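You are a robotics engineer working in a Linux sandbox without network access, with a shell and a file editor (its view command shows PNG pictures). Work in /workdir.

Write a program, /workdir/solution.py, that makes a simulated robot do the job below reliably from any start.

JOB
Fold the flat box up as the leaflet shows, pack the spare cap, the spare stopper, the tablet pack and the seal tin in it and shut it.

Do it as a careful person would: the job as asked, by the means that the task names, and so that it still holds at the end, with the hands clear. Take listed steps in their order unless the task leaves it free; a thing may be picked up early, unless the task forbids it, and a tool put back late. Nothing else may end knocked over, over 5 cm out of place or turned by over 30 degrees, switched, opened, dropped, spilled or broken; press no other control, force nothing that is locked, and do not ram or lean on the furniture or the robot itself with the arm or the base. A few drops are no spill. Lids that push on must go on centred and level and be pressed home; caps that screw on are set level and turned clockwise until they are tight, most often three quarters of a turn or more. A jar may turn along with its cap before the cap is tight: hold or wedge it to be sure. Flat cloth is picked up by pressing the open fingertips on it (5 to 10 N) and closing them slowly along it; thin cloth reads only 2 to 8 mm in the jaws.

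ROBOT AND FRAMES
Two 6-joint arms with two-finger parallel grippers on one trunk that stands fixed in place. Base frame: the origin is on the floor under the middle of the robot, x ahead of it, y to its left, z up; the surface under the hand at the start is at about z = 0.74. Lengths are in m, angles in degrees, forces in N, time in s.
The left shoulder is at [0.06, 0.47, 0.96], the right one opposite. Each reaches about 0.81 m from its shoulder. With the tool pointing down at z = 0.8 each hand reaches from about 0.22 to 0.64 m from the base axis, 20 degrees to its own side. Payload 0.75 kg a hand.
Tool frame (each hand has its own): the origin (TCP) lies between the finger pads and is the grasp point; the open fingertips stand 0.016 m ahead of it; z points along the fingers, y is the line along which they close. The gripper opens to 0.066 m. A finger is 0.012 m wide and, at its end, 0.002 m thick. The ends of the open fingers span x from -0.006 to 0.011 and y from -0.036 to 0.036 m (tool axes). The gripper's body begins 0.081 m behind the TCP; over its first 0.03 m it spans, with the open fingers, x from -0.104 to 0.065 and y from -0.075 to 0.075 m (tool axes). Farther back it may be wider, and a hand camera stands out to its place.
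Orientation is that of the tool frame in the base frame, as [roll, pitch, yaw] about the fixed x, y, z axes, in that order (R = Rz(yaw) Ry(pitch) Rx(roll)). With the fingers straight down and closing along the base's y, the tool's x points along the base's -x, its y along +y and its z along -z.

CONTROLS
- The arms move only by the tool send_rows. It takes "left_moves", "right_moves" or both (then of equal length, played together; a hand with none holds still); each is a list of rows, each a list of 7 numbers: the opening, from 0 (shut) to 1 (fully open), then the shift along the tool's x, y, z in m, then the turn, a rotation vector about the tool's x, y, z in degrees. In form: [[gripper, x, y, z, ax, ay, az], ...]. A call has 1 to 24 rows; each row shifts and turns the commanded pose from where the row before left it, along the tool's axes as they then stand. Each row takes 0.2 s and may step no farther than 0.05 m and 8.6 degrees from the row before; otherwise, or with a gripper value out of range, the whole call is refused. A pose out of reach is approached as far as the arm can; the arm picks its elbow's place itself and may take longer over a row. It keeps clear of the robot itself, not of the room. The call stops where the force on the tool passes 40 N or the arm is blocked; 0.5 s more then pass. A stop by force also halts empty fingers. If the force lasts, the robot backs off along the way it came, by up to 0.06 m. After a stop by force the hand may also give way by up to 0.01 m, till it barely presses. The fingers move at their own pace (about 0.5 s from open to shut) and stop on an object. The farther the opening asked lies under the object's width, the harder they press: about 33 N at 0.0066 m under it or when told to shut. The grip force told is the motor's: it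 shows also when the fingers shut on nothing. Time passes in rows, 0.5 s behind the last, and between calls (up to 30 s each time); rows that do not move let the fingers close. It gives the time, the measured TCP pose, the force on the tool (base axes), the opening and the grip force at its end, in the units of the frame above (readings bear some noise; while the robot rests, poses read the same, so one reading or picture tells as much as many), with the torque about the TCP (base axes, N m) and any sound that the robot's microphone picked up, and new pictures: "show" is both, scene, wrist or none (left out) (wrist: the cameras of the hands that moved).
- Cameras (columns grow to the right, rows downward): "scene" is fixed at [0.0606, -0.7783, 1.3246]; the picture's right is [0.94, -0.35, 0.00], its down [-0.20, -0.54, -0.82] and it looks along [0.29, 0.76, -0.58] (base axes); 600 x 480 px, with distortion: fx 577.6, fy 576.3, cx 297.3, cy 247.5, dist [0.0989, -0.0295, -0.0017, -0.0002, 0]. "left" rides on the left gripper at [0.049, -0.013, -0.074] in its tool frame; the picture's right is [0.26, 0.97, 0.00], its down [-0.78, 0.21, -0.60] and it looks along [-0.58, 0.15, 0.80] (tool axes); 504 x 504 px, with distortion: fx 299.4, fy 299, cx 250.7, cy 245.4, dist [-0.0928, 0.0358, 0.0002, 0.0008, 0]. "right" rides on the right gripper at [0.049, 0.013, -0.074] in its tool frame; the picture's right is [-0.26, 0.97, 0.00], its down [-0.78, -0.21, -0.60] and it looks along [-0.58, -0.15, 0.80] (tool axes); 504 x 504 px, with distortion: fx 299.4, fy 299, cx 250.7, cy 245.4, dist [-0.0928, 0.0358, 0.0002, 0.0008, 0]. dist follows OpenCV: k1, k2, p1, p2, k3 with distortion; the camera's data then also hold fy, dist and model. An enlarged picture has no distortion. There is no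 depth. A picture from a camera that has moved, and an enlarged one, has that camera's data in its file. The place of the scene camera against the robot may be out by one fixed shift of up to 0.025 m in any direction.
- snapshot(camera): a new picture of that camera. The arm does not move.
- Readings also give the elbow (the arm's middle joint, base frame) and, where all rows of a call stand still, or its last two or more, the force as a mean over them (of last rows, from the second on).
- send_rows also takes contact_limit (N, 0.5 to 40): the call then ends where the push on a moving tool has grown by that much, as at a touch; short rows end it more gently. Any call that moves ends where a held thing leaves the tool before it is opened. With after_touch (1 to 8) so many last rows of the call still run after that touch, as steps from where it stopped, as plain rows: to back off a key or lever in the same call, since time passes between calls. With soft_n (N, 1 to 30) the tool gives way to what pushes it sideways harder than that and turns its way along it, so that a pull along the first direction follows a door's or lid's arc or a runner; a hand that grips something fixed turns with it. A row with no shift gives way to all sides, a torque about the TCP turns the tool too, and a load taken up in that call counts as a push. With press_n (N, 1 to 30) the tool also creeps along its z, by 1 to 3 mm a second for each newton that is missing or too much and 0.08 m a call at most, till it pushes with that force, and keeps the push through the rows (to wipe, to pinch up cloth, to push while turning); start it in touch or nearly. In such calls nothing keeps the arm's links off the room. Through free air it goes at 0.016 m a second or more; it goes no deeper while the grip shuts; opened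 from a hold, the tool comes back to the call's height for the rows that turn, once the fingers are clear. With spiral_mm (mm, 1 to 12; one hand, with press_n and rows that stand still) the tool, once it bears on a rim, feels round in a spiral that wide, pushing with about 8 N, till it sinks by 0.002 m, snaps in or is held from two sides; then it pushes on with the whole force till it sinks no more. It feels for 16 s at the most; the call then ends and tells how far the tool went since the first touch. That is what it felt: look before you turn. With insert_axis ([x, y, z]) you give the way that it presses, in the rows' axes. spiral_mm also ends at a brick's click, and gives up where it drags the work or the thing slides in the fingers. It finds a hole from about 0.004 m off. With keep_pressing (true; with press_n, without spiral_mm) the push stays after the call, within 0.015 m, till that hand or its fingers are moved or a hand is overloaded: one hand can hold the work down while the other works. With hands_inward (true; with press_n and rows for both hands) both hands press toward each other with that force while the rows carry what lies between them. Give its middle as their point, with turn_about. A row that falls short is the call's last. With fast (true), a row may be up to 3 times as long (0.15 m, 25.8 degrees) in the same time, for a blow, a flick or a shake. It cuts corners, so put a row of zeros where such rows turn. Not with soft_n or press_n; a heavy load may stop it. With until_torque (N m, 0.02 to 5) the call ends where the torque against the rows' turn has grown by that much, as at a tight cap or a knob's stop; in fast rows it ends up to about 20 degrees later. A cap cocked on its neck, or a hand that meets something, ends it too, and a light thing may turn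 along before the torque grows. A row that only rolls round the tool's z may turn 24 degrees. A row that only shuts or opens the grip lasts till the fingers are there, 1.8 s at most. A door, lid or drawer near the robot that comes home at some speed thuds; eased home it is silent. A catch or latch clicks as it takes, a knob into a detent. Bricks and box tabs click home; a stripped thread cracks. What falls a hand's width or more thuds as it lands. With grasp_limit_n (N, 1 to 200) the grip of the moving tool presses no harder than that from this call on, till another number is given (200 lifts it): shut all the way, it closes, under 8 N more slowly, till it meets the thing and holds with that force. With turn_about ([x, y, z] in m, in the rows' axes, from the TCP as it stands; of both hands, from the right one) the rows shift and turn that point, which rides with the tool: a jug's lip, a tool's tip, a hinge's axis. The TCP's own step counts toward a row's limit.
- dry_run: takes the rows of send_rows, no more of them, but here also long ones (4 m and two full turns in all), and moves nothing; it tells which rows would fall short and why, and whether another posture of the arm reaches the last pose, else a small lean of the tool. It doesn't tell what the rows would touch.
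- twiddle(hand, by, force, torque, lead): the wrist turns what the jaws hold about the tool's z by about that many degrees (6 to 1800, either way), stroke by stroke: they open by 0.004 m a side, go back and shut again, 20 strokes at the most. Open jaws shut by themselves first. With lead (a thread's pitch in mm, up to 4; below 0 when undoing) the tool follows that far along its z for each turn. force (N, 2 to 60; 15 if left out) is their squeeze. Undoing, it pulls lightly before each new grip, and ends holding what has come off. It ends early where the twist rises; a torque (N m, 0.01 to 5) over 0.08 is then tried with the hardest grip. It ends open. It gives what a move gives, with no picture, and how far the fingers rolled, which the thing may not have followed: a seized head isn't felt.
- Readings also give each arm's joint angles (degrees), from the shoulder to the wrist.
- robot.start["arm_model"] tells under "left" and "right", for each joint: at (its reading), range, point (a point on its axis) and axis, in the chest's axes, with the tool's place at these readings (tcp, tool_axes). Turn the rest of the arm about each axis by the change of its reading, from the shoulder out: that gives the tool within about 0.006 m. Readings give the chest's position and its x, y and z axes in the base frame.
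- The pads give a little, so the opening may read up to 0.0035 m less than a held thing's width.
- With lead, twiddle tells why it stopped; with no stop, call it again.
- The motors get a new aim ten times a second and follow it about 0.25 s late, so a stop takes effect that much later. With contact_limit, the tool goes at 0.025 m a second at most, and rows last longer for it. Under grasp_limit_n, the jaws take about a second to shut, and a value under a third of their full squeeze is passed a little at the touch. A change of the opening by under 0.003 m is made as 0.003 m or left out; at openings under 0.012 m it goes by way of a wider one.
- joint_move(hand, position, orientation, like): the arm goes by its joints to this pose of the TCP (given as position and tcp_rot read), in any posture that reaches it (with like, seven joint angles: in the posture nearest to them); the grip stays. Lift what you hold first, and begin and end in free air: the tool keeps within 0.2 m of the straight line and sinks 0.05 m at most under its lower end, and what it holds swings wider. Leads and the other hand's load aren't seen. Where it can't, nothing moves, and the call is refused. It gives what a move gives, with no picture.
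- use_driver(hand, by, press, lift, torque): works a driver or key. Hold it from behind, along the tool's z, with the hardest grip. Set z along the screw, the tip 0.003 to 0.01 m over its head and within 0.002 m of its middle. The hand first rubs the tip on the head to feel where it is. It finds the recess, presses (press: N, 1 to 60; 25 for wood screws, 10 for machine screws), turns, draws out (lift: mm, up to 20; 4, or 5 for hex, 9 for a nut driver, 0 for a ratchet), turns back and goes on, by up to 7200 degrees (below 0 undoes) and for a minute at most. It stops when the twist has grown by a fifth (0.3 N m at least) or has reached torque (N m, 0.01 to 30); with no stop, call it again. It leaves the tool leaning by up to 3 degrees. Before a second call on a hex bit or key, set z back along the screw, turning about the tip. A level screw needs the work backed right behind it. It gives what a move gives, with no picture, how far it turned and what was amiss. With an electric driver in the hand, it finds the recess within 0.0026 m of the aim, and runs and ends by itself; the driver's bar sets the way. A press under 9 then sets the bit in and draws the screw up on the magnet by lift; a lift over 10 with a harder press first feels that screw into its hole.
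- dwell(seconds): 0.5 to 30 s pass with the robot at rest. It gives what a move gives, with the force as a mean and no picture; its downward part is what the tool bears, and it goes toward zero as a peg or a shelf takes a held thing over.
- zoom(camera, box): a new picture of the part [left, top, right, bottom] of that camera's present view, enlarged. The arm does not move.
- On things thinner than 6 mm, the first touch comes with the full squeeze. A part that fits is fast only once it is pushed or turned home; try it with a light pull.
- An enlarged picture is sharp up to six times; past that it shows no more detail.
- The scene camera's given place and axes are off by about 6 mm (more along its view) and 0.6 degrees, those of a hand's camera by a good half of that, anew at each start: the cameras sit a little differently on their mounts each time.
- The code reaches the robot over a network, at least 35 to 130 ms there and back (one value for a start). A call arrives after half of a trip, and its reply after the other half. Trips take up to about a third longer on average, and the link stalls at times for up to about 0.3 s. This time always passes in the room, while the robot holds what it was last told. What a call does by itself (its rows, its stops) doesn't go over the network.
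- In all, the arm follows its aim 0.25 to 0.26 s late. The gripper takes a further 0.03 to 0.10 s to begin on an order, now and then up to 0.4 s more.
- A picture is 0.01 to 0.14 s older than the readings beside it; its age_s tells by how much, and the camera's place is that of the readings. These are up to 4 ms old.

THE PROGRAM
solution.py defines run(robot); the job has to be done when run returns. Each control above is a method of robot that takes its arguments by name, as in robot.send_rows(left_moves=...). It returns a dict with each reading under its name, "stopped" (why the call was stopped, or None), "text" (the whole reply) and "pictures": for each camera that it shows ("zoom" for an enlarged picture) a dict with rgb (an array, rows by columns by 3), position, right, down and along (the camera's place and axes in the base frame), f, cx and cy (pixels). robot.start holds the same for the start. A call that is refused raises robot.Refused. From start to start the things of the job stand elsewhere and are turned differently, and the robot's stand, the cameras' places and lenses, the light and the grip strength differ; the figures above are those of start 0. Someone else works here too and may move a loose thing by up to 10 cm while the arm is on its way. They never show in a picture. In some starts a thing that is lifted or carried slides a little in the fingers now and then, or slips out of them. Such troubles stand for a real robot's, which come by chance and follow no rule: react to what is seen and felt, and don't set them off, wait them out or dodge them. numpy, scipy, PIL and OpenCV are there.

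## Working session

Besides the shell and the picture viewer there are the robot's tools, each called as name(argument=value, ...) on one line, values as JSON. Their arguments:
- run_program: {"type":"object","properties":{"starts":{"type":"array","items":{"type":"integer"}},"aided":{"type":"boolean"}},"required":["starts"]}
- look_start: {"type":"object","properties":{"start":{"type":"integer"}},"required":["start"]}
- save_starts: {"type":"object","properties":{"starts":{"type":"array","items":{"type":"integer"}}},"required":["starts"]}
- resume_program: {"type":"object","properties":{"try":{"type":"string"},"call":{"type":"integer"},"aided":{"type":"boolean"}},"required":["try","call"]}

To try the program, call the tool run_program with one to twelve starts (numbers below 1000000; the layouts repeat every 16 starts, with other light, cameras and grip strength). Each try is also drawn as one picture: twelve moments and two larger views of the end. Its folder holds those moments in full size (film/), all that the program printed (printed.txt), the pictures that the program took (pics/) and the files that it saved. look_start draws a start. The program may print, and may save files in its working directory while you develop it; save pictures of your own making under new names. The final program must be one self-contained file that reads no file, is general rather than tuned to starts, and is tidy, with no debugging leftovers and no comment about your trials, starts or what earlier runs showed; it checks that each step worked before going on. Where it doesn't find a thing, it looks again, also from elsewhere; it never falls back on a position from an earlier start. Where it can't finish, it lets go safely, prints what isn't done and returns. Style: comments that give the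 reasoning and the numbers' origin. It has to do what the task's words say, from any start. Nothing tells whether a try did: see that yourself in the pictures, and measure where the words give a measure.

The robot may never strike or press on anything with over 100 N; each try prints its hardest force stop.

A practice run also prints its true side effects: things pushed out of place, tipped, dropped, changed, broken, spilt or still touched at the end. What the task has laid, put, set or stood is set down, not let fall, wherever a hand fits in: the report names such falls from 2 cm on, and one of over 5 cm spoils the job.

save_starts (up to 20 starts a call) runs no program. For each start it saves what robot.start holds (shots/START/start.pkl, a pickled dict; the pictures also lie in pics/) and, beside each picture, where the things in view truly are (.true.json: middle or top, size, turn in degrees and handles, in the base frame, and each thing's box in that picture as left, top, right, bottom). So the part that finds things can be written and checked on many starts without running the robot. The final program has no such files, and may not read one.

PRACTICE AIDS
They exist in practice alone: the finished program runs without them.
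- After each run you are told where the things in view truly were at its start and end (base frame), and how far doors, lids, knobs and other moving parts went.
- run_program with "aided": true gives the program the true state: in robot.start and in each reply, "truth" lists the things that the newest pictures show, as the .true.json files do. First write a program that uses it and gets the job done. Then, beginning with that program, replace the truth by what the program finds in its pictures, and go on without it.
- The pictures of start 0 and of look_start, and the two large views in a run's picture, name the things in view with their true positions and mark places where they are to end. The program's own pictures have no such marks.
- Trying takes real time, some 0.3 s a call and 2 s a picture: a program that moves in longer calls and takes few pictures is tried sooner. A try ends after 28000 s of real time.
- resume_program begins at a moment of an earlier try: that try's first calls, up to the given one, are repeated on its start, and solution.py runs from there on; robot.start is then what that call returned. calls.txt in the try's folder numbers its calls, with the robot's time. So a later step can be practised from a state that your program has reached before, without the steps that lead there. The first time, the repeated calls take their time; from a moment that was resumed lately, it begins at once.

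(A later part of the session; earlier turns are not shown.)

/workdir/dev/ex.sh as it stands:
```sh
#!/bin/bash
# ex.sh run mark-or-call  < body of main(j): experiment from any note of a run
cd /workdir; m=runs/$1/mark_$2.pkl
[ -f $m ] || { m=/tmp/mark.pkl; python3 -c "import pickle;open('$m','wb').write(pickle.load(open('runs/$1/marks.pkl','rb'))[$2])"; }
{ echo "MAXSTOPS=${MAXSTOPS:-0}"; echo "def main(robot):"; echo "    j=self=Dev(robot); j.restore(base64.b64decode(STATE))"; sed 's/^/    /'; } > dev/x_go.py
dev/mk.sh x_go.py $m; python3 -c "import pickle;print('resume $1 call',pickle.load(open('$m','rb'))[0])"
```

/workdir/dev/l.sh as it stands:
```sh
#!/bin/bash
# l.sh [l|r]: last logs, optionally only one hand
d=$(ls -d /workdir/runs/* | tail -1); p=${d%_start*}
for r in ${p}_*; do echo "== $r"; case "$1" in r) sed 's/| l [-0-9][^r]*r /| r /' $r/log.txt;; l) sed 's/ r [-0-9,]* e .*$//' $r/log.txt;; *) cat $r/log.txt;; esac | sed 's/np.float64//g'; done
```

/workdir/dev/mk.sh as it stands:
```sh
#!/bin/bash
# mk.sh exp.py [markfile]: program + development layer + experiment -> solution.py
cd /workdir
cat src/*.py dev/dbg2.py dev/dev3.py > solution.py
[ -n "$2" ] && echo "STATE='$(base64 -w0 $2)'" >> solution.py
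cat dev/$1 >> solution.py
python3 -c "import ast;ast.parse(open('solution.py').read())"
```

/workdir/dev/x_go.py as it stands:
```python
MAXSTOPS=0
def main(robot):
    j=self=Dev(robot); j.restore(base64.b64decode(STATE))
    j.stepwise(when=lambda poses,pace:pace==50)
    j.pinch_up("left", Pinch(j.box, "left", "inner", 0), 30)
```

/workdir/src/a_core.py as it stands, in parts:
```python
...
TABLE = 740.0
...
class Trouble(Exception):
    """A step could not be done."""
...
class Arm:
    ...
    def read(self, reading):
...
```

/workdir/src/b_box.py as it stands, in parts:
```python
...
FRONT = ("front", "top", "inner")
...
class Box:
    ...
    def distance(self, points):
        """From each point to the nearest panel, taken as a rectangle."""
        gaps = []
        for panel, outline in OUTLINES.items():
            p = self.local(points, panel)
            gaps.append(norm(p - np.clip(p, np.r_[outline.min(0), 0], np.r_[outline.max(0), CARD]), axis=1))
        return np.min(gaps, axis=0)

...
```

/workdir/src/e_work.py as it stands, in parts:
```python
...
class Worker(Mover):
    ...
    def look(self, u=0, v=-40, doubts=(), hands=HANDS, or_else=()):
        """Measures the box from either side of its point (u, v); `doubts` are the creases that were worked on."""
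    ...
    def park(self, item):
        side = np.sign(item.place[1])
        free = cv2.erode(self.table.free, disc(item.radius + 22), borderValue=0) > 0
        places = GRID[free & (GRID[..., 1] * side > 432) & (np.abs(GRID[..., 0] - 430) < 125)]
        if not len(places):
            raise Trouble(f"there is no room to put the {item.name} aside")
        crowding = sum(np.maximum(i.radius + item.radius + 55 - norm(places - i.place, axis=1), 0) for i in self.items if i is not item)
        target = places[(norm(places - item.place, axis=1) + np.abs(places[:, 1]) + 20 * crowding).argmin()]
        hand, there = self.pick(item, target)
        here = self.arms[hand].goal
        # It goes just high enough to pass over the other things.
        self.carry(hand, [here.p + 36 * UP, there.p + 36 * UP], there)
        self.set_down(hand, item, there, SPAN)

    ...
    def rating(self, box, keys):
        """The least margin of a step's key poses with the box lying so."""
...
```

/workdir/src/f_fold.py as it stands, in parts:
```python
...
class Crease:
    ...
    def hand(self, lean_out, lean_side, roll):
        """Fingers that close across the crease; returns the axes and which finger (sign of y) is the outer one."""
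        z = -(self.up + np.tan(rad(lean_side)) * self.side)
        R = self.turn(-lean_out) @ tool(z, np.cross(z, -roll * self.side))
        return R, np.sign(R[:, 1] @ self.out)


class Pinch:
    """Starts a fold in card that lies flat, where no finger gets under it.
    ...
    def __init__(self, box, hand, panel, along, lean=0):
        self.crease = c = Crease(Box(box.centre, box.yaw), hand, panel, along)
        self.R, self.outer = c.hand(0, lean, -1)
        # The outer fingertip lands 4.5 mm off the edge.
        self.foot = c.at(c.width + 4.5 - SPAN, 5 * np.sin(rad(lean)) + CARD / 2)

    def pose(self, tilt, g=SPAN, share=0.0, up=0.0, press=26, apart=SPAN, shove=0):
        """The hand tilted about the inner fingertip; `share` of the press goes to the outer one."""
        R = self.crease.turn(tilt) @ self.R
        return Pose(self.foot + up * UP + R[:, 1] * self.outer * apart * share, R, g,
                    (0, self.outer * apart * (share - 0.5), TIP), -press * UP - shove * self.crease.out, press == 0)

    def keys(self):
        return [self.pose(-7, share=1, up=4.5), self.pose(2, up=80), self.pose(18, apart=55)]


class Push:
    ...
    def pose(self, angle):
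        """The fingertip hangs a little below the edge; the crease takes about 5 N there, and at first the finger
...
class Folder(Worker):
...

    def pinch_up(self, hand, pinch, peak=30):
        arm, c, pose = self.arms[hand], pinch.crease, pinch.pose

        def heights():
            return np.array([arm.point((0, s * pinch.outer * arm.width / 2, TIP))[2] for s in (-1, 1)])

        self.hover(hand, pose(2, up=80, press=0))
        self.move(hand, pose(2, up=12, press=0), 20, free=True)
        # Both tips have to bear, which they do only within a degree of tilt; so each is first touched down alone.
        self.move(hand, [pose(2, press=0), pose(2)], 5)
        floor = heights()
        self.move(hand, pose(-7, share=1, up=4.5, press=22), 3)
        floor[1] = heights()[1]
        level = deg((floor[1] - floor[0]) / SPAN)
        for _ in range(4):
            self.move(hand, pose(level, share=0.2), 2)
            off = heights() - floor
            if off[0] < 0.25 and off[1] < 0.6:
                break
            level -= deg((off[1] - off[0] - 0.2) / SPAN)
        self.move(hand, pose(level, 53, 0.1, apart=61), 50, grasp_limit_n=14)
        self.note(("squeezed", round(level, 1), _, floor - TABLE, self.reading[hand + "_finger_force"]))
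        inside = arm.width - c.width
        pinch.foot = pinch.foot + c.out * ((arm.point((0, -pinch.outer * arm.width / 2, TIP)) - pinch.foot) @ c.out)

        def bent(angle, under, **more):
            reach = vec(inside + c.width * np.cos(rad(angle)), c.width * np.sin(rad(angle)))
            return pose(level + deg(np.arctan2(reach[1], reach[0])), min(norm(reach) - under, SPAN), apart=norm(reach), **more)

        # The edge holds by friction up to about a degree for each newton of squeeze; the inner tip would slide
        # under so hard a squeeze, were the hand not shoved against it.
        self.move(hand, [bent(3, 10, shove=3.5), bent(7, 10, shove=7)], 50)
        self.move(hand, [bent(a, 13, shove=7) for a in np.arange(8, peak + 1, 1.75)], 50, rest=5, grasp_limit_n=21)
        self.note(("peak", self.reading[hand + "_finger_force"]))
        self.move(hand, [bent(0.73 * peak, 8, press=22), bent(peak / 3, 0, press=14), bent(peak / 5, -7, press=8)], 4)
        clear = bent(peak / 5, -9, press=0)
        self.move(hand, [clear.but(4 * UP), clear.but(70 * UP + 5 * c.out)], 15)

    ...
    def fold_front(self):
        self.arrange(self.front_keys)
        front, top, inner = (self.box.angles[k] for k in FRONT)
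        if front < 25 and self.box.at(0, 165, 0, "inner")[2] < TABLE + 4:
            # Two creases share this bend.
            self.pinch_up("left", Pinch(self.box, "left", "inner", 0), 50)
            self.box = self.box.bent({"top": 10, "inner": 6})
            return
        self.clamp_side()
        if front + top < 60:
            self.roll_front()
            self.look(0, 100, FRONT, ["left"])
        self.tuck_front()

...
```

```bash
cd /workdir; dev/l.sh | cut -c1-180
```

```text
== /workdir/runs/061_start0
344 ('squeezed', (-2.4), 0, array([ 2.3, -0.5]), 12.5) | sideN=71 frontEN=85 backEN=84 sideF=71 frontEF=84 backEF=87 | d 0,1 1 | l -0,112,2 e -0,2,-1 F -1,-0,22 w59
345     -0.1,2.6,2.1 tips 164.3,2.0 | 105.3,2.4 w 59.0/49.0 f 12.2 F -3.0,4.6,21.7 box 0.2,1.2 tilt 0
346     -0.0,4.5,3.9 tips 164.0,4.9 | 105.4,2.4 w 58.7/48.9 f 13.0 F -1.7,7.5,19.5 box 0.2,1.2 tilt 0
347     -0.1,4.9,4.5 tips 163.9,5.6 | 105.3,2.4 w 58.7/45.9 f 19.8 F -3.7,8.7,21.9 box 0.2,1.2 tilt 0
348     -0.1,5.8,5.5 tips 163.6,7.0 | 105.1,2.5 w 58.7/45.8 f 19.1 F -5.6,10.5,23.2 box 0.2,1.2 tilt 0
349     -0.1,6.3,6.1 tips 163.3,7.9 | 105.3,2.5 w 58.3/45.8 f 18.8 F -4.1,10.3,22.4 box 0.2,1.2 tilt 0
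350     -0.1,7.3,7.2 tips 163.0,9.5 | 105.1,2.6 w 58.3/45.7 f 18.3 F -6.9,12.3,23.7 box 0.2,1.2 tilt 0
351     -0.1,8.1,8.0 tips 162.8,10.7 | 105.1,2.6 w 58.3/45.6 f 17.5 F -6.5,12.2,25.3 box 0.2,1.2 tilt 0
352     -0.1,8.7,8.8 tips 162.6,11.7 | 105.3,2.6 w 58.0/45.5 f 17.9 F -7.0,12.6,24.8 box 0.2,1.2 tilt 0
353     -0.1,9.7,10.1 tips 162.2,13.3 | 105.2,2.5 w 58.0/45.4 f 19.7 F -7.6,13.6,25.2 box 0.2,1.2 tilt 0
354     -0.1,10.3,10.7 tips 162.0,14.1 | 105.2,2.5 w 58.0/45.2 f 18.9 F -8.6,14.1,26.8 box 0.2,1.2 tilt 0
355     -0.1,11.1,11.6 tips 161.4,15.3 | 105.2,2.6 w 57.6/45.1 f 18.7 F -8.1,13.9,25.9 box 0.2,1.2 tilt 0
356     -0.1,11.9,12.5 tips 160.6,16.6 | 105.1,2.7 w 57.2/44.9 f 17.4 F -8.1,14.2,25.8 box 0.2,1.2 tilt 0
357     -0.1,12.6,13.2 tips 160.3,17.5 | 105.0,2.6 w 57.2/44.8 f 17.1 F -7.6,13.1,24.3 box 0.2,1.2 tilt 0
358     -0.1,11.8,12.3 tips 161.3,16.9 | 114.4,2.7 w 49.0/44.6 f 12.2 F -3.3,8.1,22.9 box 0.6,-2.8 tilt 0
359     -0.1,12.5,12.5 tips 160.7,17.5 | 114.4,2.7 w 48.6/44.4 f 12.6 F -8.2,13.9,23.9 box 0.6,-2.8 tilt 0
360     -0.1,13.1,13.1 tips 160.2,18.0 | 114.2,2.5 w 48.6/44.2 f 12.2 F -8.1,13.4,24.7 box 0.6,-2.8 tilt 0
360 ('peak', 12.2) | top=13 inner=13 | d 1,-3 -0 | l 1,107,1 e 1,1,-2 F -8,13,25 w49
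```

```bash
cd /workdir; python3 - <<'E'
def sub(f,a,b):
    s=open(f).read(); assert s.count(a)==1,(f,a,s.count(a)); open(f,'w').write(s.replace(a,b))
f='src/f_fold.py'
sub(f,'def pinch_up(self, hand, pinch, peak=30):','def pinch_up(self, hand, pinch, squeeze=19):')
sub(f,'arm, c, pose = self.arms[hand], pinch.crease, pinch.pose\n','arm, c, pose, peak = self.arms[hand], pinch.crease, pinch.pose, pinch.peak\n')
sub(f,'''[bent(a, 13, shove=7) for a in np.arange(8, peak + 1, 1.75)], 50, rest=5, grasp_limit_n=21)''','''[bent(a, 13, shove=7, press=min(25 + a / 5, 30)) for a in np.arange(8, peak + 1, 1.5)], 50, rest=5, grasp_limit_n=squeeze)''')
sub(f,'''        self.R, self.outer = c.hand(0, lean, -1)
''','''        self.R, self.outer = c.hand(0, lean, -1)
        # The inner wall's bend is shared by two creases.
        self.peak = 48 if panel == "inner" else 30
''')
sub(f,'self.pose(18, apart=55)]','self.pose(0.72 * self.peak - 3, apart=55)]')
sub(f,'''            # Two creases share this bend.
            self.pinch_up("left", Pinch(self.box, "left", "inner", 0), 50)''','''            self.pinch_up("left", Pinch(self.box, "left", "inner", 0), 16)''')
sub(f,'[2] < TABLE + 4:','[2] < TABLE + 6:')
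f='src/e_work.py'
sub(f,'''        for _ in range(4):
            now = self.rating(self.box, keys)
            if now > 12 and''','''        for enough in (10, 7, 4, 2):
            now = self.rating(self.box, keys)
            if now > enough and''')
sub(f,'''        crowding = sum(''','''        places = places[self.box.distance(places) > item.radius + 62]
        crowding = sum(''')
s=open(f).read()
s=s.replace('''        if not len(places):
            raise Trouble(f"there is no room to put the {item.name} aside")
        places = places[self.box.distance(places) > item.radius + 62]
''','''        places = places[self.box.distance(places) > item.radius + 62]
        if not len(places):
            raise Trouble(f"there is no room to put the {item.name} aside")
''')
open(f,'w').write(s)
E
dev/ex.sh 060_start0 338 <<'E'
j.fold_front(); j.look(0,90,FRONT); j.fold_front(); j.look(0,90,FRONT)
E
```

```text
resume 060_start0 call 338
```

resume_program(try="060_start0", call=338, aided=true)

```text
start 0: the program ran to its end; ended at 1023 s after 56 calls; force stops 0; side effects: none; picture: runs/062_start0/film.png
truly, at the start (base frame, m): flat box middle [0.297, 0.01, 0.741], turned 176.0 degrees; spare cap middle [0.323, 0.334, 0.752], turned 43.0 degrees; flat box inside top [0.297, 0.009, 0.743], turned 176.0 degrees; spare stopper middle [0.47, 0.203, 0.753], turned -141.0 degrees; tablet pack middle [0.313, -0.411, 0.75], turned -31.0 degrees; seal tin middle [0.435, -0.381, 0.749], turned 35.0 degrees; flat box lid middle [0.285, -0.176, 0.741], turned to 0.0 degrees (shut 90.0, open 0.0); flat box back wall middle [0.291, -0.085, 0.741], turned to -0.0 degrees (shut 90.0, open 0.0); flat box left lid wing middle [0.388, -0.185,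 0.741], turned to 0.0 degrees (shut 90.0, open 0.0); flat box front wall middle [0.304, 0.106, 0.741], turned to -0.0 degrees (shut 90.0, open 0.0); flat box left back ear middle [0.404, -0.092, 0.741], turned to 0.0 degrees (shut 90.0, open 0.0); flat box wall top middle [0.305, 0.131, 0.741], turned to -0.0 degrees (shut 90.0, open 0.0); flat box inner wall middle [0.307, 0.155, 0.741], turned to 0.0 degrees (shut 90.0, open 0.0); flat box left front ear middle [0.416, 0.1, 0.741], turned to -0.0 degrees (shut 90.0, open 0.0); flat box lid flap middle [0.279, -0.262, 0.741], turned to 0.0 degrees (shut 90.0, open 0.0); flat box left side middle [0.41, 0.003, 0.741], turned to 0.0 degrees (shut 90.0, open 0.0)
truly, at the end (base frame, m): flat box middle [0.386, 0.012, 0.742], turned 176.0 degrees; spare cap middle [0.321, 0.432, 0.752], turned 57.0 degrees; flat box inside top [0.386, 0.011, 0.743], turned 176.0 degrees; spare stopper middle [0.469, 0.433, 0.753], turned -111.0 degrees; tablet pack middle [0.313, -0.411, 0.75], turned -31.0 degrees; seal tin middle [0.436, -0.434, 0.749], turned 20.0 degrees; flat box wall top middle [0.391, 0.083, 0.784], turned to 90.9 degrees (shut 90.0, open 0.0); flat box left back ear middle [0.448, -0.064, 0.763], turned to 87.0 degrees (shut 90.0, open 0.0); flat box right back ear middle [0.313, -0.056, 0.763], turned to 84.2 degrees (shut 90.0, open 0.0); flat box left side middle [0.477, 0.006, 0.763], turned to 89.3 degrees (shut 90.0, open 0.0); flat box inner wall middle [0.391, 0.079, 0.763], turned to 88.1 degrees (shut 90.0, open 0.0); flat box right side middle [0.294, 0.019, 0.763], turned to 89.3 degrees (shut 90.0, open 0.0); flat box front wall middle [0.391, 0.086, 0.763], turned to 89.3 degrees (shut 90.0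, open 0.0); flat box back wall middle [0.379, -0.083, 0.742], turned to -0.0 degrees (shut 90.0, open 0.0); flat box right front ear middle [0.326, 0.088, 0.763], turned to 89.5 degrees (shut 90.0, open 0.0); flat box lid middle [0.372, -0.174, 0.742], turned to 0.0 degrees (shut 90.0, open 0.0)
truly, parts that move: flat box lid turns from 90 (shut) to 0 (open) degrees: 0 at the start, 0 to 0 on the way, 0 at the end; flat box back wall turns from 90 (shut) to 0 (open) degrees: -0 at the start, -0.1 to 0.1 on the way, -0 at the end; flat box left lid wing turns from 90 (shut) to 0 (open) degrees: 0 at the start, 0 to 0 on the way, 0 at the end; flat box front wall turns from 90 (shut) to 0 (open) degrees: -0 at the start, -0.1 to 90.8 on the way, 89.3 at the end; flat box left back ear turns from 90 (shut) to 0 (open) degrees: 0 at the start, 0 to 87.1 on the way, 87 at the end; flat box wall top turns from 90 (shut) to 0 (open) degrees: -0 at the start, -0 to 90.9 on the way, 90.9 at the end; flat box inner wall turns from 90 (shut) to 0 (open) degrees: 0 at the start, 0 to 110.1 on the way, 88.1 at the end; flat box left front ear turns from 90 (shut) to 0 (open) degrees: -0 at the start, -0 to 108.3 on the way, 89.5 at the end
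```

```bash
cd /workdir; dev/l.sh | cut -c1-180
```

```text
== /workdir/runs/062_start0
346 ('squeezed', (-2.9), 2, array([ 2.1, -0.6]), 12.5) | sideN=71 frontEN=85 backEN=84 sideF=71 frontEF=84 backEF=87 | d 0,1 1 | l -0,112,2 e -0,2,-1 F -0,0,22 w59
349 ('peak', 11.7) | top=9 inner=33 | d 2,-5 -0 | l 3,106,1 e 3,-0,-2 F -9,16,29 w46
354 LOOK [390.4  18.8] -5.8 front=1 top=7(0) inner=3(12)
359 clamped | top=0 inner=12 sideN=92 | d -4,0 -0 | r -96,-15,5 e -9,-3,0 F -6,-10,23 w3
362 under |  | d -4,0 -0 | l 38,157,2 e 0,-1,1 F -5,1,4 w36 r -96,-15,5 e -9,-3,0 F -5,-8,24 w2
365 rolled | front=91 top=55 inner=43 frontEN=90 sideF=85 frontEF=108 | d -3,0 -0 | l 38,34,45 e -0,-1,-0 F -5,4,8 w35 r -95,-14,5 e -8,-2,0 F -4,-4,24 w2
369 LOOK [386.9  19.2] -5.7 front=49 top=38(28) inner=9(22) sideN=70(92) frontEN=84(90)
372 hooked | top=66 inner=66 frontEF=94 | d 1,1 -0 | l 41,45,27 e 3,6,-2 F -9,4,6 w45 r -91,-14,5 e -7,-2,0 F -2,-2,23 w2
373 (89, 92, 45) | front=87 top=79 inner=68 sideF=88 frontEF=89 | d 1,2 1 | l 41,51,21 e 3,7,-1 F -9,4,6 w37 r -91,-14,5 e -7,-2,0 F -0,1,22 w2
374 (90, 92, 60) | inner=75 | d 1,2 1 | l 41,54,17 e 3,4,1 F 1,-4,6 w31 r -91,-14,5 e -7,-2,0 F -2,3,22 w2
375 pinched | front=89 top=73 inner=98 | d 1,3 2 | l 41,72,16 e 3,2,-1 F 3,-2,0 w13 r -91,-14,5 e -7,-2,0 F -4,-5,20 w2
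381 pressed | top=70 inner=110 sideN=88 | d -1,-0 1 | l 39,71,16 e 1,0,-1 F 1,-0,-0 w8 r -61,69,49 e -1,0,0 F 1,4,24 w0
381 ('pressed', 90.4, 70.0, 110.1) |  | d -1,-0 1 | l 39,71,16 e 1,0,-1 F 1,-0,-0 w8 r -61,69,49 e -1,0,0 F 1,4,24 w0
   SOUND 382 heard click, click
382 ('opened', 90.6, 83.2, 95.8) | front=91 top=83 inner=96 | d -1,-0 1 | l 38,71,17 e 0,0,-0 F 12,-9,-4 w30 r -61,69,48 e -1,-0,-1 F 1,3,24 w0
383 (29, 90.7, 86.8, 92.2) | top=87 inner=92 | d -1,-0 1 | l 38,71,17 e 0,0,0 F 11,-9,-4 w30 r -61,68,48 e -1,-1,-1 F 1,-4,26 w0
384 (33, 90.7, 89.5, 89.5) | top=90 inner=90 | d -1,-1 1 | l 38,71,17 e 0,0,0 F 11,-8,-4 w30 r -61,68,47 e -1,-1,-2 F 1,-2,29 w0
385 (15, 90.6, 89.9, 89.1) |  | d -1,-1 1 | l 39,71,18 e 1,0,1 F 10,-8,-4 w30 r -61,68,47 e -1,-1,-2 F -1,-3,12 w0
386 (8, 89.3, 89.9, 89.1) |  | d -1,-1 1 | l 39,71,18 e 1,0,1 F 8,-7,-3 w30 r -61,69,48 e -1,-0,-1 F 1,4,7 w0
387 (24, 90.6, 90.7, 88.3) | sideF=89 | d -1,-1 1 | l 38,71,18 e 0,0,1 F 8,-6,-4 w30 r -61,68,47 e -1,-1,-2 F 1,2,24 w0
388 (4, 89.3, 90.7, 88.3) |  | d -1,-1 1 | l 38,71,19 e 0,0,2 F 8,-6,-3 w30 r -61,69,47 e -1,0,-2 F 2,10,4 w0
389 (24, 90.6, 90.9, 88.1) |  | d -1,-1 1 | l 39,70,19 e 1,-0,2 F 5,-4,-2 w30 r -61,68,47 e -1,-1,-2 F 3,10,23 w0
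394 LOOK [378.4  14.4] -4.2 front=79(89) top=95(91) inner=101(88) sideN=70(89) frontEN=84(90) sideF=77(89) frontEF=84(90) POSE OFF [-5.9  0.2] -0.3
```

```bash
cd /workdir && wc -l src/* && ls dev runs | tail -60
```

```text
  237 src/a_core.py
  167 src/b_box.py
  167 src/c_move.py
  322 src/d_see.py
  272 src/e_work.py
  345 src/f_fold.py
  121 src/f_shut.py
   99 src/g_job.py
 1730 total
014_start4
015_start4
016_start4
017_start4
018_start4
019_start4
020_start4
021_start4
022_start4
023_start4
024_start4
025_start4
026_start4
027_start4
028_start4
029_start4
030_start4
031_start4
032_start4
033_start4
034_start4
035_start4
036_start4
037_start4
038_start4
039_start4
040_start4
041_start4
042_start4
043_start4
044_start4
045_start4
046_start4
047_start4
048_start4
049_start0
049_start1
049_start10
049_start11
049_start13
049_start3
049_start7
049_start9
050_start0
050_start4
051_start4
052_start4
053_start4
054_start4
055_start4
056_start4
057_start4
058_start4
059_start0
059_start10
059_start3
059_start7
060_start0
061_start0
062_start0
```

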